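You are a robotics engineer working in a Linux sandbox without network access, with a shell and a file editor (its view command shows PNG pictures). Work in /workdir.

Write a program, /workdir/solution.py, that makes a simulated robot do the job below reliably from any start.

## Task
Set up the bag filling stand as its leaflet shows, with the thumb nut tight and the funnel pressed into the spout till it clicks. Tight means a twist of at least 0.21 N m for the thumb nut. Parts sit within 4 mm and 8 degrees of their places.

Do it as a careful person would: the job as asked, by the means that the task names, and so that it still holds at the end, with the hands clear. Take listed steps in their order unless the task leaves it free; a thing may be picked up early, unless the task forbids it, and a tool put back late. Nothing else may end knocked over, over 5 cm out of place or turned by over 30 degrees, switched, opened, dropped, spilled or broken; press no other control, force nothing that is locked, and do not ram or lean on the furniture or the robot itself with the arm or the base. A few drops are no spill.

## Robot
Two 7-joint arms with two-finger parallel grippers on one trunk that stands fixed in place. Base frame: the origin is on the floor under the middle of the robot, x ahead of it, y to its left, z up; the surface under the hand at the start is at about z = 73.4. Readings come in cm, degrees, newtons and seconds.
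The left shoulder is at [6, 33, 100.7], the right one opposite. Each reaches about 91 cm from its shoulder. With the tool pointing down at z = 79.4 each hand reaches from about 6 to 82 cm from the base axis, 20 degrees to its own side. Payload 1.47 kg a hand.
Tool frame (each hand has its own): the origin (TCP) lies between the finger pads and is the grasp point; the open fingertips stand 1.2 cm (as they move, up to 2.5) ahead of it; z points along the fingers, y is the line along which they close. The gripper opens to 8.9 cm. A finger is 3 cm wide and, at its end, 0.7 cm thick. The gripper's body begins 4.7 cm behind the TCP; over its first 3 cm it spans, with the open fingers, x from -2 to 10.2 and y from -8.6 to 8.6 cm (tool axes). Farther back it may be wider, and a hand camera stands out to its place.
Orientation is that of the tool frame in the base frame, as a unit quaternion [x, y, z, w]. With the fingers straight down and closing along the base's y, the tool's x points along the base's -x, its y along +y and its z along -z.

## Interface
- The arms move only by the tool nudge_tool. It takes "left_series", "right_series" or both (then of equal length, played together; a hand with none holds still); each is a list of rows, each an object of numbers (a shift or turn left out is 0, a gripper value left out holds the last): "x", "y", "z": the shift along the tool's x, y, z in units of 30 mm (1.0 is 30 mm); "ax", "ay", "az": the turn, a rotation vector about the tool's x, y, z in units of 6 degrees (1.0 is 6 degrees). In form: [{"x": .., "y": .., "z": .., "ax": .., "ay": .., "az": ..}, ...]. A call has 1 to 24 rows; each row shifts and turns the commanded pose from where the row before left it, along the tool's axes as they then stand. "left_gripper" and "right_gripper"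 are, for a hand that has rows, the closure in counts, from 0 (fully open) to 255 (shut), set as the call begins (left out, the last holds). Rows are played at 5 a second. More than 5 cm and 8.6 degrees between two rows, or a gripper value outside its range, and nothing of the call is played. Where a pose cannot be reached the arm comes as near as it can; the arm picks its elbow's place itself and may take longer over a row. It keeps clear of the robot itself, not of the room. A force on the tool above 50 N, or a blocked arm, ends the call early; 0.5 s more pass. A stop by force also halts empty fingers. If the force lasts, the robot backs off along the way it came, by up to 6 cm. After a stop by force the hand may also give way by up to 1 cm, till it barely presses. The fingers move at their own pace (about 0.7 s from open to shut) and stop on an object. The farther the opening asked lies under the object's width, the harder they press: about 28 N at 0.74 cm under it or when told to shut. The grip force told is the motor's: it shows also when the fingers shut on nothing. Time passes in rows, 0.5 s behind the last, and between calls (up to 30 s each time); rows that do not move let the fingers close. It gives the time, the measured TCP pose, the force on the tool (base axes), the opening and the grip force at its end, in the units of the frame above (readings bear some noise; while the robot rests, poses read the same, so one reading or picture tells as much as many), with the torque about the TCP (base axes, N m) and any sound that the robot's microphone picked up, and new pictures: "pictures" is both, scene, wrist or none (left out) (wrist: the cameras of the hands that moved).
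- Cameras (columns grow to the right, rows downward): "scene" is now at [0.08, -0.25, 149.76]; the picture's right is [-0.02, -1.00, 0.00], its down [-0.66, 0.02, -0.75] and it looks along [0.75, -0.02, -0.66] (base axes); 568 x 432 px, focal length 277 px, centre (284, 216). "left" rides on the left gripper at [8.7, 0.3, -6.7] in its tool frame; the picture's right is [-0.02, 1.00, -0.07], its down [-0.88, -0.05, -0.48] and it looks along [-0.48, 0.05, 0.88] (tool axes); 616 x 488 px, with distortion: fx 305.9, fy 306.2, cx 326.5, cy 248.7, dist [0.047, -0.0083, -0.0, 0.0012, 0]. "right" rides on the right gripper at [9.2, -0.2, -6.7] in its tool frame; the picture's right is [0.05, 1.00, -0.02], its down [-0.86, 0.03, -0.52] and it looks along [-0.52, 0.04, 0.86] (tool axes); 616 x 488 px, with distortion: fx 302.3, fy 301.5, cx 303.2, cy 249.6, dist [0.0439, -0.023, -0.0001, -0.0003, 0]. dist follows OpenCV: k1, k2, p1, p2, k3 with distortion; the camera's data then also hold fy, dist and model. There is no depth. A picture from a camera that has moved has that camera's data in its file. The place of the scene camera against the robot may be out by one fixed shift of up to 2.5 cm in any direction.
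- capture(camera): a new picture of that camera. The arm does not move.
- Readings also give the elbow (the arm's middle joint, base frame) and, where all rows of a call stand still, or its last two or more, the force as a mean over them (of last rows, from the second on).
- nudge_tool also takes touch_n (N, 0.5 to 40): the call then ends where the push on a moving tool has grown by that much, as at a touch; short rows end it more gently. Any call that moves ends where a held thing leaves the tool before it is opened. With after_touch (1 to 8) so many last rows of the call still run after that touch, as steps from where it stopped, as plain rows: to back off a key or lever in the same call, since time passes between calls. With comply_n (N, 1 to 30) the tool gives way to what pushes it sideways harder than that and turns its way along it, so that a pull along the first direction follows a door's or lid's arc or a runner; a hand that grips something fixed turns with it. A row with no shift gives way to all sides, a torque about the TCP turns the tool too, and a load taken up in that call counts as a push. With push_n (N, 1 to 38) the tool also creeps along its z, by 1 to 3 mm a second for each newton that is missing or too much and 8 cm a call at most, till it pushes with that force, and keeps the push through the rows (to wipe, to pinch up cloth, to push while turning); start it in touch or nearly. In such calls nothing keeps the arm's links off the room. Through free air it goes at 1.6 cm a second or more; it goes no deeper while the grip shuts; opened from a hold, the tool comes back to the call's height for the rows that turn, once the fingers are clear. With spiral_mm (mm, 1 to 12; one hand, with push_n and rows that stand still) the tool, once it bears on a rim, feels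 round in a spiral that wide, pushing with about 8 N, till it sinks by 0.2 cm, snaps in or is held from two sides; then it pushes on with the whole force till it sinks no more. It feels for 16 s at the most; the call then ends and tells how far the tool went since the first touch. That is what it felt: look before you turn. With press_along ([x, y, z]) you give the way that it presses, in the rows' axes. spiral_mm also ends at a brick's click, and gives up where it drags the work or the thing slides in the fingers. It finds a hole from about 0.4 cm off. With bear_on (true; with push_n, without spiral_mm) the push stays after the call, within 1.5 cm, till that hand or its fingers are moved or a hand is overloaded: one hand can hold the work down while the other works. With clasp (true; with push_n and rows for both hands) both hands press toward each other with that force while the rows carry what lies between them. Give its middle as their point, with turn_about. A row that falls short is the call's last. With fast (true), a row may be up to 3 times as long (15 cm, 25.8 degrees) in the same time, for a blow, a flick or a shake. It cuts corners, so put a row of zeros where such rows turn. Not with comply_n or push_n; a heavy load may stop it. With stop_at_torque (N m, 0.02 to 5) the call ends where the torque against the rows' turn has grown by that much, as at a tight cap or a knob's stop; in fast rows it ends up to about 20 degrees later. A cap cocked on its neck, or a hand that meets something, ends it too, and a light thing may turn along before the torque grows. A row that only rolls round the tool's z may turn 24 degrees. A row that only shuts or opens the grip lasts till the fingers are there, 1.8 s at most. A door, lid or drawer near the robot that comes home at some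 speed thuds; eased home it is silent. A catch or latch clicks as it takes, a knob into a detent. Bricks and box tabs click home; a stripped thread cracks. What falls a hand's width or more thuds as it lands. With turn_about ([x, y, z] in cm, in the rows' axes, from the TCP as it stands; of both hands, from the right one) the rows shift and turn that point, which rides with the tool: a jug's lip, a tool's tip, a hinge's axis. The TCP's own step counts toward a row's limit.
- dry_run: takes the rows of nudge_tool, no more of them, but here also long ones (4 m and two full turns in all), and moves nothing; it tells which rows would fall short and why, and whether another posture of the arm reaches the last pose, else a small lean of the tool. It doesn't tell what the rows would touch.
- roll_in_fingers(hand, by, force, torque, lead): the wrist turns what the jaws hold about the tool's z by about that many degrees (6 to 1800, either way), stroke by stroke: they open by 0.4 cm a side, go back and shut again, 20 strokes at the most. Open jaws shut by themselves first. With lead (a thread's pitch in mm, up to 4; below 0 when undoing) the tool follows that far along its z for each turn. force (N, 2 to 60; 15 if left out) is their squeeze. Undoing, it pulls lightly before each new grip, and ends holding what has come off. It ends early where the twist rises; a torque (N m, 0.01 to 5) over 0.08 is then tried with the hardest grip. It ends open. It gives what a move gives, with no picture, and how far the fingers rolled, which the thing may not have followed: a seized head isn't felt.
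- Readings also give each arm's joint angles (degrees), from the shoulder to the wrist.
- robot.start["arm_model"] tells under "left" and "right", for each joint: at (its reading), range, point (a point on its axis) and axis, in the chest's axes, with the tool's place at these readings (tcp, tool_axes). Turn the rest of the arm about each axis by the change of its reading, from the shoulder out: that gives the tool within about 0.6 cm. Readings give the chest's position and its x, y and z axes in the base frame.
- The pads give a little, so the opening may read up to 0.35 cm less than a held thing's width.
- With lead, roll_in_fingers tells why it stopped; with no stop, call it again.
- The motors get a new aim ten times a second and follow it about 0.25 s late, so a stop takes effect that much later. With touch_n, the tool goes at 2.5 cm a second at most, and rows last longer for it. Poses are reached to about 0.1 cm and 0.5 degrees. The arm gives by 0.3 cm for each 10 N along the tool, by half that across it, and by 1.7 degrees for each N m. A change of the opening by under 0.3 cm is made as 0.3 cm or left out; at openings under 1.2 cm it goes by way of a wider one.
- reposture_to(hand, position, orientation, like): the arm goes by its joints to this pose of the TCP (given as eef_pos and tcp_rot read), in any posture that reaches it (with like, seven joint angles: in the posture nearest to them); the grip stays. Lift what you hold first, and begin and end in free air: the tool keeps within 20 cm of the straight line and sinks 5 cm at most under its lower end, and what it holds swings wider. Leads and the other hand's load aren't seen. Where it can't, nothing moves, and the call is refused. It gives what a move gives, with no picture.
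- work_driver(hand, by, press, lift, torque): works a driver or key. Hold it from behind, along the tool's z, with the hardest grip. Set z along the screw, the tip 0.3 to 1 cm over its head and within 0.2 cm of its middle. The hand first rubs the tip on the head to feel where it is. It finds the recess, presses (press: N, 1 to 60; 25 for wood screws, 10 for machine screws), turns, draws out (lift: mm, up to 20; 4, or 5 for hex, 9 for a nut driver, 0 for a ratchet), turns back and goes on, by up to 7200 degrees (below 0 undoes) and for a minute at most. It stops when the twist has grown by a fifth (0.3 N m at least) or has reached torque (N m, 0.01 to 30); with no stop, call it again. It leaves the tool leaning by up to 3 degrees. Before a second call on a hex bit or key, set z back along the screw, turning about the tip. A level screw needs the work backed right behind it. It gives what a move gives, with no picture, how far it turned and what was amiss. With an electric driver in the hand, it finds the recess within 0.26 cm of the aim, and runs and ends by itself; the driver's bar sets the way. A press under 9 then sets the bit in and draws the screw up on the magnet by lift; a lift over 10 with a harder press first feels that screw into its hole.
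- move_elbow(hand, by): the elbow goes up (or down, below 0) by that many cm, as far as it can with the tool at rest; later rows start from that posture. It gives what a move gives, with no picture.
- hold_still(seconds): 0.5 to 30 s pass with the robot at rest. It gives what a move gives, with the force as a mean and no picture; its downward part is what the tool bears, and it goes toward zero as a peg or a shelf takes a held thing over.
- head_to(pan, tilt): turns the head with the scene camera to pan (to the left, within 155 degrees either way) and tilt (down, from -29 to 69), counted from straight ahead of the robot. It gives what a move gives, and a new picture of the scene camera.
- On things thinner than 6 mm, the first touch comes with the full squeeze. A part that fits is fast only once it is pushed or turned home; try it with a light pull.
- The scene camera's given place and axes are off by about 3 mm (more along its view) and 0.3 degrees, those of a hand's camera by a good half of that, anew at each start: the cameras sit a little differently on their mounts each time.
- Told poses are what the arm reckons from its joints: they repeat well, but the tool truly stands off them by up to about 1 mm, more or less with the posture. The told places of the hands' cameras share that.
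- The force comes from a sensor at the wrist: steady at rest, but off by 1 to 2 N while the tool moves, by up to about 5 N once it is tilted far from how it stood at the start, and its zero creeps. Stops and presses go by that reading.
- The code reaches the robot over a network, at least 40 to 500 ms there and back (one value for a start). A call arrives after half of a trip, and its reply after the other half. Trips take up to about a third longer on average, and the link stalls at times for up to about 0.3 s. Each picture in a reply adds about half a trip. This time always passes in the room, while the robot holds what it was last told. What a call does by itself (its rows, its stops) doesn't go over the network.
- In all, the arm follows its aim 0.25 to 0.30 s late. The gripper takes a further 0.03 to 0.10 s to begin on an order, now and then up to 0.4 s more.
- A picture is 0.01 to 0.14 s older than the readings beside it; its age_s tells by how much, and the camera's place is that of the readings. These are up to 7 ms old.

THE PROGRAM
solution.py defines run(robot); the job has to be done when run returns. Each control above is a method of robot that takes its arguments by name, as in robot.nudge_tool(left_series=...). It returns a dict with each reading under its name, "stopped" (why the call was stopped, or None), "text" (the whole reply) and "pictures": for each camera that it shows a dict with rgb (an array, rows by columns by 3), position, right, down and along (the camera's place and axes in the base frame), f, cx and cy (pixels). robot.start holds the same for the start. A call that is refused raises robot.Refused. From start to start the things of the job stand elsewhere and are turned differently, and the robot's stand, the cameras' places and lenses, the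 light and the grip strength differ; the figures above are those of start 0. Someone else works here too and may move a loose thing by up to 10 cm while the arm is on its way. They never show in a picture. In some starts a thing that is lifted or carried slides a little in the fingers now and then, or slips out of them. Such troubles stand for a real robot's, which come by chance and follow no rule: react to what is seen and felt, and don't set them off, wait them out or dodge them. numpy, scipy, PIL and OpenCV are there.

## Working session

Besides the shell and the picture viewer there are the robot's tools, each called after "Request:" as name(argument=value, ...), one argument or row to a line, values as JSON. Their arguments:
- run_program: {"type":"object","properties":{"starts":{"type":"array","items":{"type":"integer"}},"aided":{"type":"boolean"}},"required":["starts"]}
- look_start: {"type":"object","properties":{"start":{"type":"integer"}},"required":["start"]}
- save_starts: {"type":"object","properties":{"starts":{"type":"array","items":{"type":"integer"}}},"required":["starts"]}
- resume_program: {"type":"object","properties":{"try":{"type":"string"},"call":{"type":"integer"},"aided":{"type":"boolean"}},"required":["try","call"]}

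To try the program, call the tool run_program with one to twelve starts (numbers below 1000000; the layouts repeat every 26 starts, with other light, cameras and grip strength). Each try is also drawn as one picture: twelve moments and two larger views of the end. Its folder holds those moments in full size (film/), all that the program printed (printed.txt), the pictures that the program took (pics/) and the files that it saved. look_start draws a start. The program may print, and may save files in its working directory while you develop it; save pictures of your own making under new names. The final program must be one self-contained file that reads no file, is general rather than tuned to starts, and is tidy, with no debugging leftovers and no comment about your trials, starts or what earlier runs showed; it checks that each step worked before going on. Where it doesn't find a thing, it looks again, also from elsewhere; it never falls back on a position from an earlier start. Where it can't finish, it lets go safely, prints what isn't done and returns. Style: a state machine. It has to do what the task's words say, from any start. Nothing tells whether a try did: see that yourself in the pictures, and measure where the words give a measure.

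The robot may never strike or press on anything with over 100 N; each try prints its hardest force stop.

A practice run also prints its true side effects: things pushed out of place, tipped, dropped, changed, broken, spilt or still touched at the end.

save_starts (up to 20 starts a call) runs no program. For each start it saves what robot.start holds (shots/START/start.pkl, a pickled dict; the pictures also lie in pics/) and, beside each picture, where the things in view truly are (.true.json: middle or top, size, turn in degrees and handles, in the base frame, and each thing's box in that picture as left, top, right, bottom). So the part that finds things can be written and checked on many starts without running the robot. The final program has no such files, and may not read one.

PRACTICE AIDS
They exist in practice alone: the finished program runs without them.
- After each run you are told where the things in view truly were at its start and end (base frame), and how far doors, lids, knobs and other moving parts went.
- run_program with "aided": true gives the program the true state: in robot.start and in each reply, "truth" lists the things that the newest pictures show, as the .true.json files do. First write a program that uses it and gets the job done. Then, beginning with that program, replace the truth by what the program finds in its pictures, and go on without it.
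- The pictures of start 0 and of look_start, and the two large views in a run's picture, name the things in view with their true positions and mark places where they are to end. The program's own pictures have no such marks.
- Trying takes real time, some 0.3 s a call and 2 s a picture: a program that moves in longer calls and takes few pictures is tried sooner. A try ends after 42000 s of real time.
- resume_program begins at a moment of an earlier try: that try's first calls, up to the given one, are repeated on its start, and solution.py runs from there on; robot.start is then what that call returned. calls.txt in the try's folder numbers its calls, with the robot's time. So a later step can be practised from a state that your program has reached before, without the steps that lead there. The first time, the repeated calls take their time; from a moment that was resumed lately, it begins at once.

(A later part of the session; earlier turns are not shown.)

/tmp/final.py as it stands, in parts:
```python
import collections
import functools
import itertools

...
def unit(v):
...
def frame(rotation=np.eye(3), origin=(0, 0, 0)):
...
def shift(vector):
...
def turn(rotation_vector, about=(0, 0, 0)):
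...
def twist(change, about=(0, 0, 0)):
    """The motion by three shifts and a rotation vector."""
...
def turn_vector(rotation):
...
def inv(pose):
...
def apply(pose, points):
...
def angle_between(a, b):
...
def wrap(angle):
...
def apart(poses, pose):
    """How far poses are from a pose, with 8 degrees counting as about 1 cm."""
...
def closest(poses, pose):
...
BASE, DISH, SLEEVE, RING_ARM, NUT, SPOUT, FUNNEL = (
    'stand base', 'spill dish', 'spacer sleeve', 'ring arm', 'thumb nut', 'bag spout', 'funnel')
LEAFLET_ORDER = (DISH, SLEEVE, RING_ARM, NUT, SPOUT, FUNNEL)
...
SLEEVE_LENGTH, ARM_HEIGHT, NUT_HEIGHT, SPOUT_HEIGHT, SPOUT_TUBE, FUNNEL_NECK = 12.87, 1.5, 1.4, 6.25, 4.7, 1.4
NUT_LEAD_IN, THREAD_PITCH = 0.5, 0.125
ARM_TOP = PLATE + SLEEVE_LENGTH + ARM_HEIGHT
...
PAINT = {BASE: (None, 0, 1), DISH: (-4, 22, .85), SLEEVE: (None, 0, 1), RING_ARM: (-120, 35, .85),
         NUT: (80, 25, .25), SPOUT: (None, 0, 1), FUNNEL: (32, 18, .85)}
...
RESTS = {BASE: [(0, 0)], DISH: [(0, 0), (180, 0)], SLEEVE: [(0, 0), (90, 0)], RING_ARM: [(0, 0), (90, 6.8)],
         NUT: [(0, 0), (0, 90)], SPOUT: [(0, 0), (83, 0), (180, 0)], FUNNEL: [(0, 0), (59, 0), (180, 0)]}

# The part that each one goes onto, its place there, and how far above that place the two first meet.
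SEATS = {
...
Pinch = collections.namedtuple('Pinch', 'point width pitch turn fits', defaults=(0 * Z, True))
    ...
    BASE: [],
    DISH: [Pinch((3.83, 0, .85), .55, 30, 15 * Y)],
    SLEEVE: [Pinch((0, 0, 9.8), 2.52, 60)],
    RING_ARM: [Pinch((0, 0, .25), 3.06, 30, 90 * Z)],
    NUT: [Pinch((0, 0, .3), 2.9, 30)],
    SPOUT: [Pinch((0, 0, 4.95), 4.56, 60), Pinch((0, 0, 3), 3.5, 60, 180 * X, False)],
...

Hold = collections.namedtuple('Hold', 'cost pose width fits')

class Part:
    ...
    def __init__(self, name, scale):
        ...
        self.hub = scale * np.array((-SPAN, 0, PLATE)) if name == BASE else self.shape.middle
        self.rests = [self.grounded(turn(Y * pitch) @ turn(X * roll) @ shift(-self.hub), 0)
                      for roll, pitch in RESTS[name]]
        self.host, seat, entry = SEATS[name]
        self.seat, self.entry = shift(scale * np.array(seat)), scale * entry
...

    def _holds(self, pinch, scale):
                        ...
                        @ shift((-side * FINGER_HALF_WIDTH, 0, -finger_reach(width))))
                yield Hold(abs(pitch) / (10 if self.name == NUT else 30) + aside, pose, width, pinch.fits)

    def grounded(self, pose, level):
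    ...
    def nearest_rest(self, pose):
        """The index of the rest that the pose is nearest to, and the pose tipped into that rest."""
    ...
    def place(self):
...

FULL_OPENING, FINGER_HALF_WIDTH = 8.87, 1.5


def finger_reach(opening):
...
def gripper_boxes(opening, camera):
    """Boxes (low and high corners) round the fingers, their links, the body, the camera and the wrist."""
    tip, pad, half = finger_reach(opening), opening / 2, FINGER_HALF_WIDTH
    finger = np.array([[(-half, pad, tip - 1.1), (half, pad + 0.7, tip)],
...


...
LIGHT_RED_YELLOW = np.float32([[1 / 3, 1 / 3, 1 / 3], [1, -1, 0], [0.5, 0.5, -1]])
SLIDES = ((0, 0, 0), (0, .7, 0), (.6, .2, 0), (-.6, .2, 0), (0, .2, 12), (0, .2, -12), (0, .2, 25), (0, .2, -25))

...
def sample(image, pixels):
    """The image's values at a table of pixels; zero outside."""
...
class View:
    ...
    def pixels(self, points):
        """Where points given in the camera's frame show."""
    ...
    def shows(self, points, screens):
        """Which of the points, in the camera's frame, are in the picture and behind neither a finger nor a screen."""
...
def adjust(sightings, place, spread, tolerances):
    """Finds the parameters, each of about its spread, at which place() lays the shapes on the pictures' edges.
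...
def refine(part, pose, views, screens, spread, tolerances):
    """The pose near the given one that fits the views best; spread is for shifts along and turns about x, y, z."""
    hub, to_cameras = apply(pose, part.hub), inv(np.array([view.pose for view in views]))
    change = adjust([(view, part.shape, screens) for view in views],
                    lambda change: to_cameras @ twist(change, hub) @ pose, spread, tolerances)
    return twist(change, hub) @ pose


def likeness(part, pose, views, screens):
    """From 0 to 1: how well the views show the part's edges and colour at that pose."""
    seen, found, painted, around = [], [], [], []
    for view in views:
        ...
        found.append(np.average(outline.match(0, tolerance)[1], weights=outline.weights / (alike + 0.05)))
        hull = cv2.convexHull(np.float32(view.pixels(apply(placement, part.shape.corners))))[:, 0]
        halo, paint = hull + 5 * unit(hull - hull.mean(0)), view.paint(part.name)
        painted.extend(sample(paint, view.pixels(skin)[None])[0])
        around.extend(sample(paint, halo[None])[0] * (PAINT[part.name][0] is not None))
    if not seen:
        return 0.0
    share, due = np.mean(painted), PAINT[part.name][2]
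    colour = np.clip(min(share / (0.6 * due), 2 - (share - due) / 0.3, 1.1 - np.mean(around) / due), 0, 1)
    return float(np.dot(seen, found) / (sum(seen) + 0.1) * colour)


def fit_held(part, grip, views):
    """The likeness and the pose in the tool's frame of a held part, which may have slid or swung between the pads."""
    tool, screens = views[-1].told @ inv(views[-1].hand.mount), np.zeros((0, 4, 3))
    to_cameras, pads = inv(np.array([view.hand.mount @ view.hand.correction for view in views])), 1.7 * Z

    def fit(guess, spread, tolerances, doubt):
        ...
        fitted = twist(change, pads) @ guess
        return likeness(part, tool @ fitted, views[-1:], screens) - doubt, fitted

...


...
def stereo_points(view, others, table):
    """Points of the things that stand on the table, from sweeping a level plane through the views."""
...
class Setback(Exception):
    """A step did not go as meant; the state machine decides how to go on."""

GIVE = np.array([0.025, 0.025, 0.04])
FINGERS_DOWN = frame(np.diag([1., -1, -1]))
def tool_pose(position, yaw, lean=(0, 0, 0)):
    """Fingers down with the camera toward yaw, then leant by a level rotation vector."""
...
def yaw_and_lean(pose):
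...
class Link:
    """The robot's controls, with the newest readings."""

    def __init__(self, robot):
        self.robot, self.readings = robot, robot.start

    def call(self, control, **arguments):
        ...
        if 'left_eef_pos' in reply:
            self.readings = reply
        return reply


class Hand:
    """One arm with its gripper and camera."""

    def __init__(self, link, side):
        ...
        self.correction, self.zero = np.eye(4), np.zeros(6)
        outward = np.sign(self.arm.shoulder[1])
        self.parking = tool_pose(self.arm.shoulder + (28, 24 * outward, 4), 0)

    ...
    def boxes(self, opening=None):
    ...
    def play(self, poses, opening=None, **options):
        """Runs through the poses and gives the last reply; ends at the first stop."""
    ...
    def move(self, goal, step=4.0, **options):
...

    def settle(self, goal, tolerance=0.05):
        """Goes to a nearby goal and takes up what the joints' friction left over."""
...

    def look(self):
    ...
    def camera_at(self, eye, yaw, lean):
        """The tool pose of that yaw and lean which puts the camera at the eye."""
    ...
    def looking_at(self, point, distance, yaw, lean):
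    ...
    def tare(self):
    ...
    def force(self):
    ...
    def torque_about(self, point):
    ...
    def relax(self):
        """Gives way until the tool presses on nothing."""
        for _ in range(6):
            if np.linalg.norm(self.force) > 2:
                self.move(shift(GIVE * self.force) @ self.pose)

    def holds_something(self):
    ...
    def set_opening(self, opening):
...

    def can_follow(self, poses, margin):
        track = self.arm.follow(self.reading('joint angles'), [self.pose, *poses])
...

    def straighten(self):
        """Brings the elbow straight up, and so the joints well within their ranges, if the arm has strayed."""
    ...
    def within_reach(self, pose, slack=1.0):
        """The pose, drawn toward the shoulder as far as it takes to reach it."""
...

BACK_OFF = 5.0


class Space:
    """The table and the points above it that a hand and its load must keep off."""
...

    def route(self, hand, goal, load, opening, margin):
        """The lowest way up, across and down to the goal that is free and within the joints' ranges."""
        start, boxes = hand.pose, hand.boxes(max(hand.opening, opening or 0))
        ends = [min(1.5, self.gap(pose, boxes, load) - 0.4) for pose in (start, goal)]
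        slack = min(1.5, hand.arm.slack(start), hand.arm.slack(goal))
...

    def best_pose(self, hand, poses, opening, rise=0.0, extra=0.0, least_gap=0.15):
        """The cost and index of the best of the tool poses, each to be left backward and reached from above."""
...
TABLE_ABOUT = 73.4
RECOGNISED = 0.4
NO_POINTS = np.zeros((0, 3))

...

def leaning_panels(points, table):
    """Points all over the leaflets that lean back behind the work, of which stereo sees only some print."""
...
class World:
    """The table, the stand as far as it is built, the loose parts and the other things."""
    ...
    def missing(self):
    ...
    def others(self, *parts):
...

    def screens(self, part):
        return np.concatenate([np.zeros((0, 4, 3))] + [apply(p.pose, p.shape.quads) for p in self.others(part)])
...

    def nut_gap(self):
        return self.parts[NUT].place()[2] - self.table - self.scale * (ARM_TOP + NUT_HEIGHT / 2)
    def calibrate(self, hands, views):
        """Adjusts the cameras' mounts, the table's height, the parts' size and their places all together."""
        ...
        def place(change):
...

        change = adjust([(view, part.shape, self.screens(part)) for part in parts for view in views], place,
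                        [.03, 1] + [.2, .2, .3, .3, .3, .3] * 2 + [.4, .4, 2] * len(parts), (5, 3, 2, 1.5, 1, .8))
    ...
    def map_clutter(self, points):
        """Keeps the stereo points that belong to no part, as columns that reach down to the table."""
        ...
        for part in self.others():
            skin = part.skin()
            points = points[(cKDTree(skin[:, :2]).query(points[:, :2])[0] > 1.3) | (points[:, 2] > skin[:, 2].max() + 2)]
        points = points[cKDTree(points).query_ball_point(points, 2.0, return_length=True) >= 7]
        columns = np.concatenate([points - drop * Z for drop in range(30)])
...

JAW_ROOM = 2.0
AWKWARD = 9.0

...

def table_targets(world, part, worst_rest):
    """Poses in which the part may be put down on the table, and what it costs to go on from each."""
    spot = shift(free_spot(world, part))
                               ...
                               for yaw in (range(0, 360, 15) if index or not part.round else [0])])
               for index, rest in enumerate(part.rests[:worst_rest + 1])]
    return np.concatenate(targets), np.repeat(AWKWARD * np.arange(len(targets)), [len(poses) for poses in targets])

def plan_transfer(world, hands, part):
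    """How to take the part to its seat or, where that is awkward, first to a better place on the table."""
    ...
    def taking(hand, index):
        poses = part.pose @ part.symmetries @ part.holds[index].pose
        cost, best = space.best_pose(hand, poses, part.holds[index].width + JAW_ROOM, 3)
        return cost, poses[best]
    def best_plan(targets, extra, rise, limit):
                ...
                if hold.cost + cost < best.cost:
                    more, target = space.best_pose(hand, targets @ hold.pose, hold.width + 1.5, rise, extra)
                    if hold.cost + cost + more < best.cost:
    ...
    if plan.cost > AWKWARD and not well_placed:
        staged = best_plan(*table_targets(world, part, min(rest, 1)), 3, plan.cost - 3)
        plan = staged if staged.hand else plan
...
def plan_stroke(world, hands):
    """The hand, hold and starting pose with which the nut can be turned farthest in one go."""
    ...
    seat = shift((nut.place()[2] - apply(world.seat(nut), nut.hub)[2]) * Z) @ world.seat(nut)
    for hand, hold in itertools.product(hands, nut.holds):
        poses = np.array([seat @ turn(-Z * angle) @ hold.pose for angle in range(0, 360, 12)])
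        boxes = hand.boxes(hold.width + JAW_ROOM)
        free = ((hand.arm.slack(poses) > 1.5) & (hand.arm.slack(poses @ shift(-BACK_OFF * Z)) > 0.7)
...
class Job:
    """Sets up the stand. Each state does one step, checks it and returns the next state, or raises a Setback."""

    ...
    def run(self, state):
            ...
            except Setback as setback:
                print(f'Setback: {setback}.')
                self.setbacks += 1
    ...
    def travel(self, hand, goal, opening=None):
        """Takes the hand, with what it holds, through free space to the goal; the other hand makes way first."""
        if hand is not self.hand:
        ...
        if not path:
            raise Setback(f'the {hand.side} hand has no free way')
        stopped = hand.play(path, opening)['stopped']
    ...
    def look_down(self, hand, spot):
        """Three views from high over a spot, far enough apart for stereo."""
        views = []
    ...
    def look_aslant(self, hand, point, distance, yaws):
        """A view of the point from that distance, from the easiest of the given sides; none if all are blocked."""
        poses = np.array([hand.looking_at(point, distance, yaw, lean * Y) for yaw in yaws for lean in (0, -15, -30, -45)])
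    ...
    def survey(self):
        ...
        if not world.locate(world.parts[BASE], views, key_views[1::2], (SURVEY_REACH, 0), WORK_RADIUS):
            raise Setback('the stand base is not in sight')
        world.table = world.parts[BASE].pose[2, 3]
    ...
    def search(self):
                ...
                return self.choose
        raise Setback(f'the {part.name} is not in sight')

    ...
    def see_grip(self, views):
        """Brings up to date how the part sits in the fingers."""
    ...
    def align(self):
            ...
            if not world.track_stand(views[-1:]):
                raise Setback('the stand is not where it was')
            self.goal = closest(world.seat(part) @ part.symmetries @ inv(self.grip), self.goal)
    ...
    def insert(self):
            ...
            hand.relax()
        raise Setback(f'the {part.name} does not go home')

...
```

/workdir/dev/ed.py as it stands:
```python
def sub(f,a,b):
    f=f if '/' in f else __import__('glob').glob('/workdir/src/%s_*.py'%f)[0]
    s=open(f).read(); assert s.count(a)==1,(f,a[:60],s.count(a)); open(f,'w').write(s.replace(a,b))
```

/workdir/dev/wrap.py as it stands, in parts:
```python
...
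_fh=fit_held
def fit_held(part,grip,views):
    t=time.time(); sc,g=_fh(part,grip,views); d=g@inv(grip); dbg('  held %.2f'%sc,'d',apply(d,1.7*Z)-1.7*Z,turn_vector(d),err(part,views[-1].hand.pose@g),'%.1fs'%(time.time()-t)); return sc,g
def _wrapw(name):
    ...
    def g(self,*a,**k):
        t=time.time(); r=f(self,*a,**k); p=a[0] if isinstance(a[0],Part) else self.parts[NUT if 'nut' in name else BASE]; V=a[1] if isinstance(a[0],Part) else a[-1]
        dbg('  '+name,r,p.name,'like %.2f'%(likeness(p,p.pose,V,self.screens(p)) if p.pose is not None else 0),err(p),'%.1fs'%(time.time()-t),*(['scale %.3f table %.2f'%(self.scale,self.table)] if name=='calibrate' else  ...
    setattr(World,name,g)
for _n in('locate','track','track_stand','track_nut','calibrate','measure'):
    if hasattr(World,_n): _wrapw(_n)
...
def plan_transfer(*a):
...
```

View /tmp/o.png

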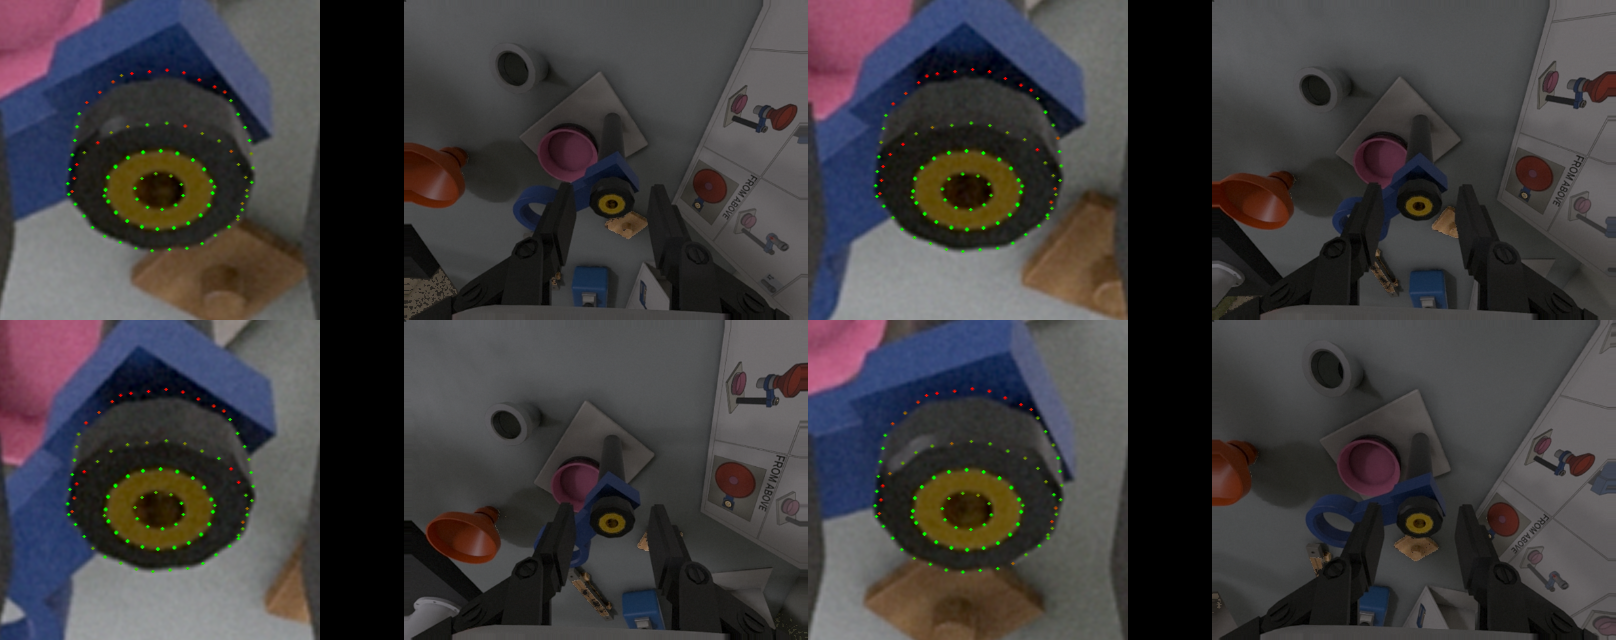

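```bash
cd /workdir && cat > src/i_job.py <<'E'
# ----------------------------------------------------------------------------
# The state machine
# ----------------------------------------------------------------------------

SURVEYS = ((57, 32, 10), (45, 42, 16), (66, 22, 4))
SURVEY_HEIGHT, WORK_RADIUS = 41, 42
HOVER, TOUCH = 0.8, 4
TIGHT, TIGHT_AIM = 0.21, 0.32
HARDEST_PRESS = 44
MOST_STEPS, MOST_SETBACKS = 500, 8


class Job:
    """Sets up the stand. Each state does one step, checks it and returns the next state, or raises a Setback."""

    def __init__(self, robot):
        self.link, self.world = Link(robot), World()
        self.hands = [Hand(self.link, side) for side in ('left', 'right')]
        self.hand, self.part = self.hands[0], None
        self.plan = self.goal = self.stroke = self.stroke_start = None
        self.expected_gap = 0.0
        self.surveyed = self.nut_tight = self.funnel_clicked = False
        self.setbacks, self.failed_takes = 0, []

    def run(self, state):
        for _ in range(MOST_STEPS):
            try:
                state = state()
            except Setback as setback:
                print(f'Setback: {setback}.')
                self.setbacks += 1
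                state = self.recover
            if state is None or self.setbacks > MOST_SETBACKS:
                break
        self.finish()

    def achieved(self, news):
        print(news)
        self.setbacks, self.failed_takes = 0, []

    # ---- Moves that several states share

    def travel(self, hand, goal, opening=None):
        """Takes the hand, with what it holds, through free space to the goal; the other hand makes way first."""
        if hand is not self.hand:
            self.park()
            self.hand = hand
        space = self.world.space(hand.part)
        path = space.route(hand, goal, opening, 0 if goal is hand.parking else 15)
        if not path and goal is not hand.parking:
            self.park()
            path = space.route(hand, goal, opening, 5)
        if not path:
            raise Setback(f'the {hand.side} hand has no free way')
        hand.play(path, opening)
        if apart(hand.pose, goal) > 2:
            raise Setback(f'the {hand.side} hand was stopped on its way')
        hand.tare()

    def park(self):
        self.travel(self.hand, self.hand.parking)
        self.hand.straighten()

    def look_down(self, hand, spot, height):
        """Three views from high over a spot, far enough apart for stereo."""
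        views = []
        for offset in ((6, 0), (0, -6 * hand.outward), (0, 0)):
            eye = np.r_[np.add(spot[:2], offset), self.world.table + height]
            self.travel(hand, hand.within_reach(hand.camera_at(eye, 0, -33 * Y), 2), FULL_OPENING)
            views.append(hand.look())
        return views

    def look_aslant(self, hand, point, distance, yaws):
        """A view of the point from that distance, from the easiest of the given sides; none if all are blocked."""
        poses = np.array([hand.looking_at(point, distance, yaw, lean * Y) for yaw in yaws for lean in (0, -15, -30, -45)])
        index = self.world.space().best_pose(hand, poses, FULL_OPENING, least_gap=3)[1]
        if index is None:
            return []
        self.travel(hand, poses[index], FULL_OPENING)
        return [hand.look()]

    def look_twice(self, point):
        """A view from where the hand is and one from another side, with the stand's pose brought up to date."""
        yaws = yaw_and_lean(self.hand.pose)[0] + np.r_[-120:-59:20, 60:121:20]
        views = [self.hand.look()] + self.look_aslant(self.hand, point, 22, yaws)
        if not self.world.track_stand(views):
            raise Setback('the stand is not where it was')
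        return views

    def grasp(self, pose, width):
        """Feels the way to a nearby pose and shuts the fingers on something of that width."""
        hand = self.hand
        if apart(hand.pose, pose) > 0.6:
            hand.move(pose, 1.0, touch_n=TOUCH)
        if apart(hand.pose, pose) > 0.6:
            raise Setback(f'the fingers met something on their way to the {self.part.name}')
        hand.settle(pose)
        hand.tare()
        hand.set_opening(0)
        if abs(hand.opening - width) > 0.35:
            raise Setback(f'the fingers did not close on the {self.part.name}')

    def aim(self):
        """Looks at the held part and at the stand, and works out the tool pose that seats the one on the other."""
        world, hand, part = self.world, self.hand, self.part
        view = hand.look()
        if not hand.see_grip(view):
            raise Setback(f'the {part.name} is not in the fingers as it was')
        if not world.track_stand([view]):
            raise Setback('the stand is not where it was')
        self.goal = closest(world.seat(part) @ part.symmetries @ inv(hand.grip), self.goal)

    def short_of_goal(self):
        return self.hand.pose[2, 3] - self.goal[2, 3]

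    # ---- States: finding things

    def survey(self):
        """Finds the table, the base and the parts from above, and sets the cameras true on them."""
        world, views, stations = self.world, [hand.look() for hand in self.hands], []
        ahead, *asides = SURVEYS[self.setbacks % len(SURVEYS)]
        for hand in self.hands[::-1]:
            stations += [self.look_down(hand, (ahead, hand.outward * aside), SURVEY_HEIGHT) for aside in asides]
        views, key_views = views + sum(stations, []), [station[-1] for station in stations]
        if not world.locate_base(views, key_views if self.setbacks else key_views[1::2], (ahead, 0), WORK_RADIUS):
            raise Setback('the stand base is not in sight')
        world.calibrate(self.hands, views)
        middle = world.parts[BASE].place()
        for part in world.missing():
            world.locate(part, views, key_views, middle, WORK_RADIUS, CERTAIN)
        world.map_clutter(np.concatenate([stereo_points(view, others, world.table) for *others, view in stations]))
        for hand, side in itertools.product(self.hands, (-1, 1)):
            views += self.look_aslant(hand, middle + 6 * Z, 24, side * np.arange(60, 121, 20))
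        world.calibrate(self.hands, views)
        self.surveyed = True
        self.achieved('The stand base is found.')
        return self.choose

    def search(self):
        """Looks for a missing part, first where it last was and then all round the stand."""
        world, part = self.world, self.world.missing()[0]
        spots = [world.parts[BASE].place() + (x, y, 0) for x, y in ((0, 0), (0, 26), (0, -26), (-22, 16), (-22, -16))]
        free_hands = [hand for hand in self.hands if not hand.part]
        height, needed = (32, CERTAIN) if self.setbacks < 2 else (SURVEY_HEIGHT - self.setbacks % 2 * 6, RECOGNISED)
        for spot in spots if part.pose is None else [part.place() - 5 * X, *spots]:
            hand = min(free_hands, key=lambda hand: np.linalg.norm(hand.arm.shoulder - spot))
            views = self.look_down(hand, (np.clip(spot[0], 42, 68), np.clip(spot[1], -45, 45)), height)
            if world.locate(part, views, views[-2:], spot, 28, needed):
                return self.choose
        raise Setback(f'the {part.name} is not in sight')

    def choose(self):
        """Picks the next step of the leaflet."""
        world = self.world
        waiting = [name for name in LEAFLET_ORDER if name not in world.fitted]
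        if world.missing():
            return self.search
        if any(hand.part for hand in self.hands):
            return self.carry
        if NUT in world.fitted and not self.nut_tight:
            return self.reach_nut
        if not waiting:
            return self.check_stand if self.funnel_clicked else self.press_funnel
        self.part = world.parts[waiting[0]]
        self.plan = plan_transfer(world, self.hands, self.part, self.failed_takes)
        return self.approach

    # ---- States: bringing a part to its place

    def approach(self):
        """Comes down to the part in two stages, looking each time whether it still lies as planned."""
        world, part, (_, hand, hold, planned, _) = self.world, self.part, self.plan
        take, views = planned, []
        self.failed_takes.append(planned)
        for rise in (7, 0):
            self.travel(hand, hand.within_reach(shift(rise * Z) @ take @ shift(-BACK_OFF * Z)), hold.opening)
            views.append(hand.look())
            if not world.track(part, views) and not (rise == 0 and world.track(part, views[-1:])):
                raise Setback(f'the {part.name} is not where it was')
            take = closest(part.pose @ part.symmetries @ hold.pose, take)
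            if world.notice_moves(views[-1], part) or apart(take, planned) > 1.5:
                return self.choose
        self.plan = self.plan._replace(take=take)
        return self.take

    def take(self):
        part, (_, hand, hold, take, target) = self.part, self.plan
        hand.settle(take @ shift(-BACK_OFF * Z), 0.2)
        self.grasp(take, hold.width)
        self.link.sounds.clear()
        hand.part, hand.grip = part, inv(hold.pose)
        if hand.move(shift(3 * Z) @ hand.pose, 1.0, touch_n=2 * TOUCH)['stopped'] and hand.force[2] < -2:
            hand.let_go()
            return self.inspect
        return self.carry if target is None else self.set_down

    def carry(self):
        world, hand, part = self.world, self.plan.hand, self.part
        view = hand.look()
        hand.see_grip(view)
        world.notice_moves(view, part)
        poses = world.seat(part) @ part.symmetries @ inv(hand.grip)
        index = world.space(part).best_pose(hand, poses, hand.opening + RELEASE, part.entry + HOVER, least_gap=0)[1]
        if index is None:
            return self.put_back
        self.goal = poses[index]
        self.travel(hand, hand.within_reach(shift((part.entry + HOVER + 4) * Z) @ self.goal))
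        return self.align

    def align(self):
        """Brings the held part straight over its seat by sight."""
        for _ in range(5):
            self.aim()
            hover = shift((self.part.entry + HOVER) * Z) @ self.goal
            there = apart(self.hand.pose, hover) < 0.3
            self.hand.settle(hover)
            if there:
                return self.insert
        raise Setback(f'the {self.part.name} does not keep still over its place')

    def insert(self):
        """Lowers the part until it is home, feeling round for the way in where it bears on an edge."""
        hand, part = self.hand, self.part
        home = 0.2 + CATCH * (part.name == FUNNEL)
        hand.tare()
        for _ in range(4):
            hand.move(shift(-(self.short_of_goal() + 0.4) * Z) @ hand.pose, 0.3, touch_n=TOUCH)
            if self.short_of_goal() > home:
                self.aim()
            if self.short_of_goal() > home:
                hand.play([hand.pose] * 3, push_n=7, spiral_mm=3, press_along=(-hand.pose[2, :3]).tolist())
            if self.short_of_goal() <= home:
                hand.let_go()
                return self.inspect
            hand.relax()
        raise Setback(f'the {part.name} does not go home')

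    def inspect(self):
        """Checks from two sides that the part sits in its place with the hand off it."""
        world, part = self.world, self.part
        if not world.seated(part, self.look_twice(part.place()), CATCH * (part.name == FUNNEL)):
            raise Setback(f'the {part.name} is not in its place')
        world.fitted.append(part.name)
        self.achieved(f'The {part.name} is in its place.')
        return self.choose

    def put_back(self):
        """Chooses where on the table to put a part that cannot be fitted as it is held."""
        hand, part = self.plan.hand, self.part
        targets, costs = table_targets(self.world, part, 2)
        index = self.world.space(part).best_pose(hand, targets @ inv(hand.grip), hand.opening + RELEASE, 3, costs)[1]
        if index is None:
            raise Setback(f'there is no way to put the {part.name} down')
        self.plan = self.plan._replace(target=targets[index])
        return self.set_down

    def set_down(self):
        world, hand, part, target = self.world, self.plan.hand, self.part, self.plan.target
        self.travel(hand, shift(3 * Z) @ target @ inv(hand.grip))
        hand.see_grip(hand.look())
        hand.settle(shift(3 * Z) @ target @ inv(hand.grip), 0.2)
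        hand.tare()
        hand.move(shift(-3.6 * Z) @ hand.pose, 0.3, touch_n=TOUCH)
        hand.let_go()
        world.track(part, [hand.look()])
        return self.choose

    # ---- States: running the thumb nut down, stroke by stroke

    def reach_nut(self):
        self.part, self.stroke = self.world.parts[NUT], plan_stroke(self.world, self.hands)
        self.expected_gap = self.world.nut_gap()
        self.travel(self.stroke.hand, self.stroke.first @ shift(-BACK_OFF * Z), self.stroke.hold.opening)
        return self.grip_nut

    def stroke_pose(self, angle, rise=0.0):
        """The tool's pose so many degrees into the stroke, going down with the thread."""
        return (shift((rise - THREAD_PITCH * angle / 360) * Z) @ turn(-angle * Z, self.part.place()) @ self.stroke_start)

    def stroke_angle(self):
        return (20 - turn_vector(self.hand.pose @ inv(self.stroke_start))[2]) % 360 - 20

    def nut_flats(self):
        """The tool's pose at the pair of the nut's flats that lies nearest to the stroke's start."""
        return closest(self.part.pose @ self.part.symmetries @ self.stroke.hold.pose, self.stroke.first)

    def grip_nut(self):
        world = self.world
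        if not world.track_nut([self.hand.look()]) or world.nut_gap() > max(self.expected_gap, 0) + 0.35:
            world.fitted.remove(NUT)
            raise Setback('the thumb nut does not run down the stud')
        self.grasp(self.nut_flats(), self.stroke.hold.width)
        self.stroke_start = self.hand.pose
        return self.turn_nut

    def turn_nut(self):
        free = self.world.nut_gap() > 0.3
        angles = np.linspace(0, self.stroke.sweep, 2 + int(self.stroke.sweep / (16 if free else 5)))
        reply = self.hand.play([self.stroke_pose(angle, -0.1) for angle in angles], stop_at_torque=0.15, fast=bool(free))
        return self.tighten_nut if reply['stopped'] and not free else self.swing_back

    def tighten_nut(self):
        """Turns on in small steps until the wrist, at rest, bears well over the twist that the task asks."""
        hand, axis, most = self.hand, self.part.place(), 0.0
        for _ in range(25):
            if most < TIGHT_AIM and self.stroke_angle() < self.stroke.sweep + 10:
                hand.play([shift(GIVE * hand.force * [1, 1, 0]) @ turn(-1.5 * Z, axis) @ hand.pose] * 4)
                most = max(most, hand.torque_about(axis)[2])
        if most < (TIGHT_AIM + TIGHT) / 2:
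            return self.swing_back
        hand.let_go()
        self.nut_tight = True
        self.world.parts[RING_ARM].pose = self.world.parts[RING_ARM].nearest_rest(self.world.parts[RING_ARM].pose)[1]
        self.world.seated(self.world.parts[RING_ARM], self.look_twice(self.world.parts[RING_ARM].place()))
        self.achieved(f'The thumb nut is tight at {most:.2f} N m.')
        return self.choose

    def swing_back(self):
        hand, nut, angle = self.hand, self.part, self.stroke_angle()
        nut.pose = self.stroke_pose(angle) @ inv(self.stroke_start) @ nut.pose
        self.expected_gap -= THREAD_PITCH * angle / 360
        start = -turn_vector(self.nut_flats() @ inv(self.stroke_start))[2]
        hand.set_opening(self.stroke.hold.opening)
        way = [self.stroke_pose(back) for back in np.linspace(angle, start, 2 + int(abs(angle - start) / 20))]
        hand.play(way[1:-1] + [self.nut_flats()] * 2, fast=True)
        return self.grip_nut

    # ---- States: the funnel's catch and the last look

    def press_funnel(self):
        """Presses into the funnel's throat with the finger ends, a little harder each time, until it clicks."""
        hand, pose = plan_press(self.world, self.hands)
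        self.travel(hand, shift(6 * Z) @ pose, PRESS_OPENING)
        hand.move(shift(-1.5 * Z) @ pose, 0.5, touch_n=TOUCH)
        for _ in range(30):
            if not self.link.heard('snap', 'click') and hand.force[2] < HARDEST_PRESS and apart(hand.pose, pose) < 2:
                hand.play([shift(GIVE * hand.force * [1, 1, 0] - 0.2 * Z) @ hand.pose])
        self.funnel_clicked = self.link.heard('snap', 'click')
        hand.relax()
        hand.move(shift(6 * Z) @ hand.pose, 1.0)
        if not self.funnel_clicked:
            self.world.fitted.remove(FUNNEL)
            raise Setback('the funnel did not click')
        self.achieved('The funnel has clicked into the spout.')
        return self.choose

    def check_stand(self):
        """Checks that the parts which nothing clamps are still in their places."""
        world, views = self.world, []
        for side in (-1, 1):
            views += self.look_aslant(self.hand, world.parts[SPOUT].place(), 28, side * np.arange(40, 121, 20))
        for name in (FUNNEL, DISH) if views and world.track_stand(views) else ():
            if not world.seated(world.parts[name], views):
                world.fitted.remove(name)
                self.funnel_clicked &= name != FUNNEL
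                raise Setback(f'the {name} is no longer in its place')
        return None

    # ---- Setbacks and the end

    def recover(self):
        """Frees the hand and chooses where to take up the work again."""
        hand, part = self.hand, self.hand.part
        if not self.surveyed:
            return self.survey
        if part and hand.holds_something():
            hand.relax()
            return self.choose if self.setbacks % 2 or self.world.missing() else self.put_back
        hand.let_go()
        if part and np.linalg.norm((part.place() - apply(self.world.seat(part), part.hub))[:2]) < 1:
            part.pose = closest(self.world.seat(part) @ part.symmetries, part.pose)
            return self.inspect
        if part:
            part.found = False
        return self.choose

    def finish(self):
        """Puts down whatever is still held, takes the hands clear and tells what is not done."""
        for hand in self.hands:
            with contextlib.suppress(Setback):
                if hand.part:
                    self.put_back()()
            with contextlib.suppress(Setback):
                if hand.part:
                    hand.move(shift((self.world.table - hand.pose[2, 3]) * Z) @ hand.pose, 0.4, touch_n=TOUCH)
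                    hand.let_go()
        with contextlib.suppress(Setback):
            if self.setbacks:
                self.hand.let_go()
            self.travel(self.hand, self.hand.parking)
        undone = [f'the {name} is not in its place' for name in LEAFLET_ORDER if name not in self.world.fitted]
        undone += ['the thumb nut is not tight'] * (not self.nut_tight)
        undone += ['the funnel has not clicked'] * (not self.funnel_clicked)
        print(f'Not done: {"; ".join(undone)}.' if undone else 'The bag filling stand is set up.')


def run(robot):
    job = Job(robot)
    job.run(job.survey)
E
python3 - <<'E'
exec(open('dev/ed.py').read())
sub('a','import collections\n','import collections\nimport contextlib\n')
# parts
sub('c','NUT_LEAD_IN, THREAD_PITCH = 0.5, 0.125','NUT_LEAD_IN, THREAD_PITCH, CATCH = 0.44, 0.125, 0.3')
sub('c','''# The part that each one goes onto''','''# How a part that is not to be had upright is put down: on its side, or so that it sinks upright by itself.
HALFWAY = {DISH: (76, 0), RING_ARM: (45, 0)}

# The part that each one goes onto''')
sub('c',"DISH: [Pinch((3.83, 0, .85), .55, 30, 15 * Y)],","DISH: [Pinch((3.83, 0, .85), .55, 30, 15 * Y), Pinch((0, 0, 1.1), 8.05, 60, 180 * X, False)],")
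sub('c',"RING_ARM: [Pinch((0, 0, .25), 3.06, 30, 90 * Z)],","RING_ARM: [Pinch((0, 0, .25), 3.06, 30, 90 * Z), Pinch((-3.5, .4, .75), 1.5, 10, 120 * unit((1, -1, 1)), False)],")
sub('c',"NUT: [Pinch((0, 0, .3), 2.9, 30)],","NUT: [Pinch((0, 0, .3), 2.9, 60)],")
sub('c',"'cost pose width fits'","'cost pose width opening fits'")
sub('c','''        self.rests = [self.grounded(turn(Y * pitch) @ turn(X * roll) @ shift(-self.hub), 0)
                      for roll, pitch in RESTS[name]]
''','''        *self.rests, self.halfway = [self.grounded(turn(Y * pitch) @ turn(X * roll) @ shift(-self.hub), 0)
                                     for roll, pitch in [*RESTS[name], HALFWAY.get(name, RESTS[name][:2][-1])]]
''')
sub('c',"+ aside, pose, width, pinch.fits)","+ aside, pose, width,\n                           min(width + JAW_ROOM, FULL_OPENING), pinch.fits)")
sub('c','FULL_OPENING, FINGER_HALF_WIDTH = 8.87, 1.5','FULL_OPENING, FINGER_HALF_WIDTH = 8.87, 1.5\nJAW_ROOM, RELEASE, BACK_OFF = 2.0, 1.5, 5.0')
sub('c','''    tip, pad, half = finger_reach(opening), opening / 2,''','''    tip, pad, half = finger_reach(opening), min(opening, FULL_OPENING) / 2,''')
# vision
sub('e','    seen, found, painted, around = [], [], [], []','    seen, found, painted = [], [], []')
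sub('e','''        hull = cv2.convexHull(np.float32(view.pixels(apply(placement, part.shape.corners))))[:, 0]
        halo, paint = hull + 5 * unit(hull - hull.mean(0)), view.paint(part.name)
        painted.extend(sample(paint, view.pixels(skin)[None])[0])
        around.extend(sample(paint, halo[None])[0] * (PAINT[part.name][0] is not None))
''','''        painted.extend(sample(view.paint(part.name), view.pixels(skin)[None])[0])
''')
sub('e',', 1.1 - np.mean(around) / due), 0, 1)','), 0, 1)')
sub('e','''def fit_held(''','''def stands_out(part, pose, views):
    """Whether the part's colour ends at its outline, as it does not on a larger thing of that colour."""
    around = []
    for view in views:
        hull = cv2.convexHull(np.float32(view.pixels(apply(inv(view.pose) @ pose, part.shape.corners))))[:, 0]
        halo = (hull + 5 * unit(hull - hull.mean(0)))[None]
        around.extend(sample(view.paint(part.name), halo)[sample(view.clear, halo) > 0])
    hue, _, due = PAINT[part.name]
    return hue is None or sum(around) < 0.6 * due * len(around)


def fit_held(''')
sub('e','''def fit_held(part, grip, views):''','''def fit_held(part, grip, view):''')
sub('e','''    tool, screens = views[-1].told @ inv(views[-1].hand.mount), np.zeros((0, 4, 3))
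    to_cameras, pads = inv(np.array([view.hand.mount @ view.hand.correction for view in views])), 1.7 * Z
''','''    tool, pads = view.told @ inv(view.hand.mount), 1.7 * Z
''')
sub('e','''        change = adjust([(view, part.shape, screens) for view in views],
                        lambda change: to_cameras @ twist(change, pads) @ guess, spread, tolerances)''','''        change = adjust([(view, part.shape, NO_SCREENS)],
                        lambda change: [inv(view.pose) @ tool @ twist(change, pads) @ guess], spread, tolerances)''')
sub('e','views[-1:], screens) - doubt','[view], NO_SCREENS) - doubt')
sub('e','SLIDES = ','NO_SCREENS = np.zeros((0, 4, 3))\nRECOGNISED, CERTAIN = 0.38, 0.5\nSLIDES = ')
# hand
sub('f','''    """The robot's controls, with the newest readings."""''','''    """The robot's controls, with the newest readings and the sounds heard."""''')
sub('f','self.robot, self.readings = robot, robot.start','self.robot, self.readings, self.sounds = robot, robot.start, []')
sub('f','''            self.readings = reply
        return reply
''','''            self.readings = reply
        self.sounds.append(str(reply.get('heard', '')))
        return reply

    def heard(self, *sounds):
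        return any(sound in heard for sound in sounds for heard in self.sounds)
''')
sub('f','''    """One arm with its gripper and camera."""''','''    """One arm with its gripper and camera, the part that it holds, and that part's pose in the tool's frame."""''')
sub('f','''        outward = np.sign(self.arm.shoulder[1])
        self.parking = tool_pose(self.arm.shoulder + (28, 24 * outward, 4), 0)''','''        self.part = self.grip = None
        self.outward = np.sign(self.arm.shoulder[1])
        self.parking = tool_pose(self.arm.shoulder + (28, 24 * self.outward, 4), 0)''')
sub('f','''                break
        return reply
''','''                break
        if self.part and not self.holds_something():
            raise Setback(f'the {self.part.name} has slipped out of the fingers')
        return reply
''')
sub('f','''    def settle(self, goal, tolerance=0.05):''','''    def settle(self, goal, tolerance=0.09):''')
sub('f','''    def can_follow(''','''    def see_grip(self, view):
        """Brings up to date how the held part sits in the fingers, and tells whether the view shows it."""
        score, grip = fit_held(self.part, self.grip, view)
        seen = score > 0.7 * RECOGNISED
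        self.grip = grip if seen else self.grip
        self.part.pose = self.pose @ self.grip
        return seen

    def let_go(self):
        """Takes the strain off the fingers, opens them a little and draws them back."""
        part, self.part = self.part, None
        self.relax()
        if part:
            part.pose = self.pose @ self.grip
        self.set_opening(self.opening + RELEASE)
        self.move(self.within_reach(self.pose @ shift(-BACK_OFF * Z), 0.7), 1.0)

    def can_follow(''')
sub('f','''        for _ in range(6):
            if np.linalg.norm(self.force) > 2:''','''        for _ in range(7):
            if np.linalg.norm(self.force) > 2:''')
sub('f','GIVE = np.array([0.025, 0.025, 0.04])','GIVE = np.array([0.025, 0.025, 0.04])')
# planner
sub('g','BACK_OFF = 5.0\n\n\n','')
sub('g','def route(self, hand, goal, load, opening, margin):','def route(self, hand, goal, opening, margin):')
sub('g','''        ends = [min(1.5''','''        load = apply(hand.grip, hand.part.shape.skin) if hand.part else None
        ends = [min(1.5''')
# world
s=open('src/h_world.py').read()
a=s.index('    def screens(self, part):'); b=s.index('    def nut_gap(')
s=s[:a]+'''    def screens(self, part, pose):
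        """The faces of the other parts, were this one at that pose; what is fitted to the base goes with it."""
        quads = [NO_SCREENS]
        for other in self.others(part):
            carried = part.name == BASE and other.name in self.fitted
            quads.append(apply(pose @ inv(part.pose) @ other.pose if carried else other.pose, other.shape.quads))
        return np.concatenate(quads)

    def space(self, *without):
        return Space(self.table, np.concatenate([self.clutter] + [part.skin() for part in self.others(*without)]))

    def seat(self, part):
        return self.parts[part.host].pose @ part.seat

    def put(self, part, pose):
        """Notes where a part is; what is fitted to the base goes with it."""
        for name in self.fitted[1:] if part.name == BASE else ():
            self.parts[name].pose = pose @ inv(part.pose) @ self.parts[name].pose
        part.pose, part.found = pose, True

    def scored(self, part, pose, views):
        return likeness(part, pose, views, self.screens(part, pose)), pose

    def fit(self, part, pose, views, spread, tolerances=(6, 4, 2.5, 1.5, 1)):
        return self.scored(part, refine(part, pose, views, self.screens(part, pose), spread, tolerances), views)

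    def rest(self, part, pose, views):
        """The likeness and pose of the part near that pose: flat on the table, unless it clearly lies otherwise."""
        flat = self.fit(part, part.grounded(part.nearest_rest(pose)[1], self.table), views, (.7, .7, 0, 0, 0, 6))
        score, free = self.fit(part, pose, views, (.7, .7, .7, 6, 6, 6))
        sunk = apply(free, part.shape.corners)[:, 2].min() < self.table - 0.4
        return flat if part.name == BASE or sunk or score < flat[0] + 0.08 else (score - 0.08, free)

    def candidates(self, part, views, key_views, middle, radius):
        """The likeliest poses of the part within that radius of the middle, at about the table's height."""
        steps, found = np.arange(-radius, radius, 0.6), []
        spots = np.array([(middle[0] + x, middle[1] + y, self.table)
                          for x in steps for y in steps if x * x + y * y < radius ** 2])
        for rest in part.rests:
            for _, pose in distinct(part, sum((proposals(part, rest, view, spots) for view in key_views), []), 4):
                found.append(self.fit(part, pose, views, (1, 1, .7, 0, 0, 8), (5, 3, 2, 1.2)))
        return distinct(part, [entry for entry in found if stands_out(part, entry[1], views)], 3)

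    def locate_base(self, views, key_views, middle, radius):
        """Looks for the bare base, which tells the table's height, and tells whether it is there."""
        base = self.parts[BASE]
        for score, pose in self.candidates(base, views, key_views, middle, radius):
            if score > RECOGNISED:
                self.put(base, pose)
                self.table = pose[2, 3]
                return True
        return False

    def locate(self, part, views, key_views, middle, radius, needed):
        """Looks for the part and tells whether it is there. Where other things stand, it has to show better."""
        clutter, found = cKDTree(self.clutter), []
        for _, pose in self.candidates(part, views, key_views, middle, radius):
            score, pose = self.rest(part, pose, views)
            found.append((score - 0.1 * ((clutter.query(apply(pose, part.shape.skin))[0] < 0.8).mean() > 0.3), pose))
        for score, pose in distinct(part, found, 1):
            if score > needed:
                self.put(part, pose)
                self.clutter = self.clutter[clear_of(part, self.clutter)]
                return True
        return False

    def track(self, part, views):
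        """Brings a loose part's pose up to date from close views, or marks it as missing."""
        score, part.pose = self.rest(part, part.pose, views)
        part.found = score > RECOGNISED
        if score < CERTAIN:
            self.locate(part, views, views[-1:], part.place(), FARTHEST_MOVE, max(score + 0.05, RECOGNISED))
        return part.found

    def notice_moves(self, view, but):
        """Follows the loose parts that the view shows away from their places, and tells whether there were any."""
        moved = False
        for part in self.others(but, *(self.parts[name] for name in self.fitted)):
            shown = view.shows(apply(inv(view.pose), part.skin()[::10]), self.screens(part, part.pose)).mean() > 0.7
            if shown and self.scored(part, part.pose, [view])[0] < 0.6 * RECOGNISED:
                moved |= self.locate(part, [view], [view], part.place(), FARTHEST_MOVE, CERTAIN)
        return moved

    def track_stand(self, views):
        """Brings the stand's pose up to date from close views, or marks it as missing."""
        base, parts = self.parts[BASE], [self.parts[name] for name in self.fitted]
        sightings = [(view, part.shape, self.screens(part, part.pose)) for part in parts for view in views]
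        change = adjust(sightings, lambda change: [inv(view.pose) @ twist(change, base.place()) @ part.pose
                                                   for part in parts for view in views],
                        (.4, .4, 0, 0, 0, 2), (6, 4, 2.5, 1.5, 1))
        self.put(base, twist(change, base.place()) @ base.pose)
        base.found = max(self.scored(part, part.pose, views)[0] for part in parts) > RECOGNISED
        return base.found

    def seated(self, part, views, proud=0.0):
        """Measures a part on the stand and tells whether it sits in its place, or at most that much above it."""
        score, pose = self.fit(part, part.pose, views, (.3, .3, .3, 4, 4, 4), (8, 5, 3, 2, 1.2, 1))
        part.pose, part.found = closest(pose @ part.symmetries, self.seat(part)), score > 0.8 * RECOGNISED
        offset = part.pose[:3, 3] - self.seat(part)[:3, 3]
        return bool(part.found and np.linalg.norm(offset[:2]) < 0.35 and abs(offset[2]) < 0.3 + proud
                    and angle_between(part.pose[:3, 2], Z) < (10 if part.name == RING_ARM else 6))

    def track_nut(self, views):
        """Brings up to date how far down the stud the nut is and how it is turned, or marks it as missing."""
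        self.track_stand(views)
        nut, post = self.parts[NUT], self.parts[BASE].pose[:3, 3]
        upright = shift((post - nut.place()) * [1, 1, 0]) @ nut.nearest_rest(nut.pose)[1]
        score, nut.pose = self.fit(nut, upright, views, (.03, .03, .2, 0, 0, 8))
        nut.found = score > 0.8 * RECOGNISED
        return nut.found

'''+s[b:]
open('src/h_world.py','w').write(s)
sub('h','RECOGNISED = 0.4\n','FARTHEST_MOVE = 13\n')
sub('h','self.screens(part)) for part in parts for view in views], place,','self.screens(part, part.pose)) for part in parts for view in views], place,')
sub('h','''            skin = part.skin()
            points = points[(cKDTree(skin[:, :2]).query(points[:, :2])[0] > 1.3) | (points[:, 2] > skin[:, 2].max() + 2)]
''','''            points = points[clear_of(part, points)]
''')
sub('h','''def leaning_panels(''','''def clear_of(part, points):
    """Which of the points are neither on nor under the part."""
    skin = part.skin()
    return (cKDTree(skin[:, :2]).query(points[:, :2])[0] > 1.3) | (points[:, 2] > skin[:, 2].max() + 2)


def leaning_panels(''')
sub('h','JAW_ROOM = 2.0\n','PRESS_OPENING, PRESS_HEIGHT = 1.0, 3.3\n')
sub('h','def table_targets(world, part, worst_rest):','def table_targets(world, part, ways):')
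sub('h','''"""Poses in which the part may be put down on the table, and what it costs to go on from each."""''','''"""Poses in which the part may be put down, upright or in a second way halfway, and what each leaves to do."""''')
sub('h','enumerate(part.rests[:worst_rest + 1])]','enumerate([part.rests[0], part.halfway][:ways])]')
sub('h','def plan_transfer(world, hands, part):','def plan_transfer(world, hands, part, failed_takes):')
sub('h','''        cost, best = space.best_pose(hand, poses, part.holds[index].width + JAW_ROOM, 3)''','''        shunned = sum(2.0 * (apart(poses, failed) < 3) for failed in failed_takes)
        cost, best = space.best_pose(hand, poses, part.holds[index].opening, 3, shunned)''')
sub('h','hold.width + 1.5, rise','hold.width + RELEASE, rise')
sub('h','table_targets(world, part, min(rest, 1))','table_targets(world, part, 2 if rest else 1)')
sub('h','boxes = hand.boxes(hold.width + JAW_ROOM)','boxes = hand.boxes(hold.opening)')
sub('h','itertools.product(hands, nut.holds):','itertools.product(hands, [hold for hold in nut.holds if hold.cost <= 3]):')
open('src/h_world.py','a').write('''def plan_press(world, hands):
    """The hand and tool pose that put the finger ends into the funnel's throat."""
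    funnel = world.parts[FUNNEL]
    throat, space = apply(funnel.pose, world.scale * PRESS_HEIGHT * Z), world.space(funnel, world.parts[SPOUT])
    poses = np.array([tool_pose(throat, yaw) @ turn(pitch * Y) @ shift(-finger_reach(PRESS_OPENING) * Z)
                      for yaw in range(0, 360, 15) for pitch in range(-24, 25, 6)])
    _, index, hand = min(((*space.best_pose(hand, poses, PRESS_OPENING, 6), hand) for hand in hands),
                         key=lambda entry: entry[0])
    if index is None:
        raise Setback('neither hand reaches into the funnel')
    return hand, poses[index]


''')
# dev wrapper
sub('dev/wrap.py',"views[-1].hand.pose@g","views.hand.pose@g")
sub('dev/wrap.py',"V=a[1] if isinstance(a[0],Part) else a[-1]","V=a[1] if isinstance(a[0],Part) or name=='calibrate' else a[0]")
sub('dev/wrap.py',"likeness(p,p.pose,V,self.screens(p))","self.scored(p,p.pose,V)[0]")
sub('dev/wrap.py',"if name=='calibrate' else []","if name=='calibrate' else ['offset',p.pose[:3,3]-self.seat(p)[:3,3]] if name=='seated' else ['gap %.2f'%self.nut_gap()] if name=='track_nut' else []")
sub('dev/wrap.py',"'calibrate','measure')","'calibrate','seated','locate_base')")
E
tail -c 300 src/h_world.py | cat -A | tail -4; grep -n "^def plan_press" -B4 src/h_world.py; cat dev/t_world.py; cat > dev/build.sh <<'E'
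cd /workdir; cat src/*.py > /tmp/final.py
if [ "$1" = final ]; then cp /tmp/final.py solution.py; else
(cat /tmp/final.py dev/wrap.py; python3 -c "
import re; s=open('src/i_job.py').read(); print('STATES=',sorted(set(re.findall(r'self\.(\w+)\b(?![(.\w])',s))&set(re.findall(r'def (\w+)\(self\)',s))|{'survey'}))") > solution.py; fi
python3 -c "import solution" && tail -1 solution.py; rm -rf __pycache__; python3 -m pyflakes /tmp/final.py 2>/dev/null
E
sh dev/build.sh
```

```text
        raise Setback('neither hand reaches into the funnel')$
    return hand, poses[index]$
$
$
289-        raise Setback('neither hand has room to turn the thumb nut')
290-    return stroke
291-
292-
293:def plan_press(world, hands):
exec(open('/workdir/dev/t_st.py').read().split("if __name__")[0])
for S in map(int,sys.argv[2:]):
    L=load_any(S); T={}
    for e in L[::-1]: T.update(e['truth'])
    H,V=views_of([e for e in L if e['tag'] in('survey','start')]); W=World(); t0=time.time(); K=V[3::3]
    W.locate(W.parts[BASE],V,K[1::2],(62,0),40); W.table=W.parts[BASE].pose[2,3]; W.calibrate(list(H.values()),V)
    for p in W.missing(): W.locate(p,V,K,W.parts[BASE].place(),42)
    W.calibrate(list(H.values()),V)
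    print(S,'%.0fs'%(time.time()-t0),'scale %.3f table %.2f'%(W.scale,W.table),[p.name for p in W.missing()])
    for p in W.others():
        o=T.get(TN.get(p.name,p.name)); print('   ',p.name[-5:],apply(p.pose,p.shape.middle)-o['centre'] if o else '?','%.0f %.2f'%(angle_between(p.pose[:3,2],Z),likeness(p,p.pose,V,W.screens(p))),end='')
    W.map_clutter(np.concatenate([stereo_points(V[i+1],[V[i],V[i+2]],W.table) for i in (2,5,8,11)])); print(len(W.clutter),flush=True)
    ims.append(cloud_map(W.clutter,W.table))
mont(ims,sys.argv[1],3,.6)
STATES= ['align', 'approach', 'carry', 'check_stand', 'choose', 'grip_nut', 'insert', 'inspect', 'press_funnel', 'put_back', 'reach_nut', 'recover', 'search', 'set_down', 'survey', 'swing_back', 'take', 'tighten_nut', 'turn_nut']
```

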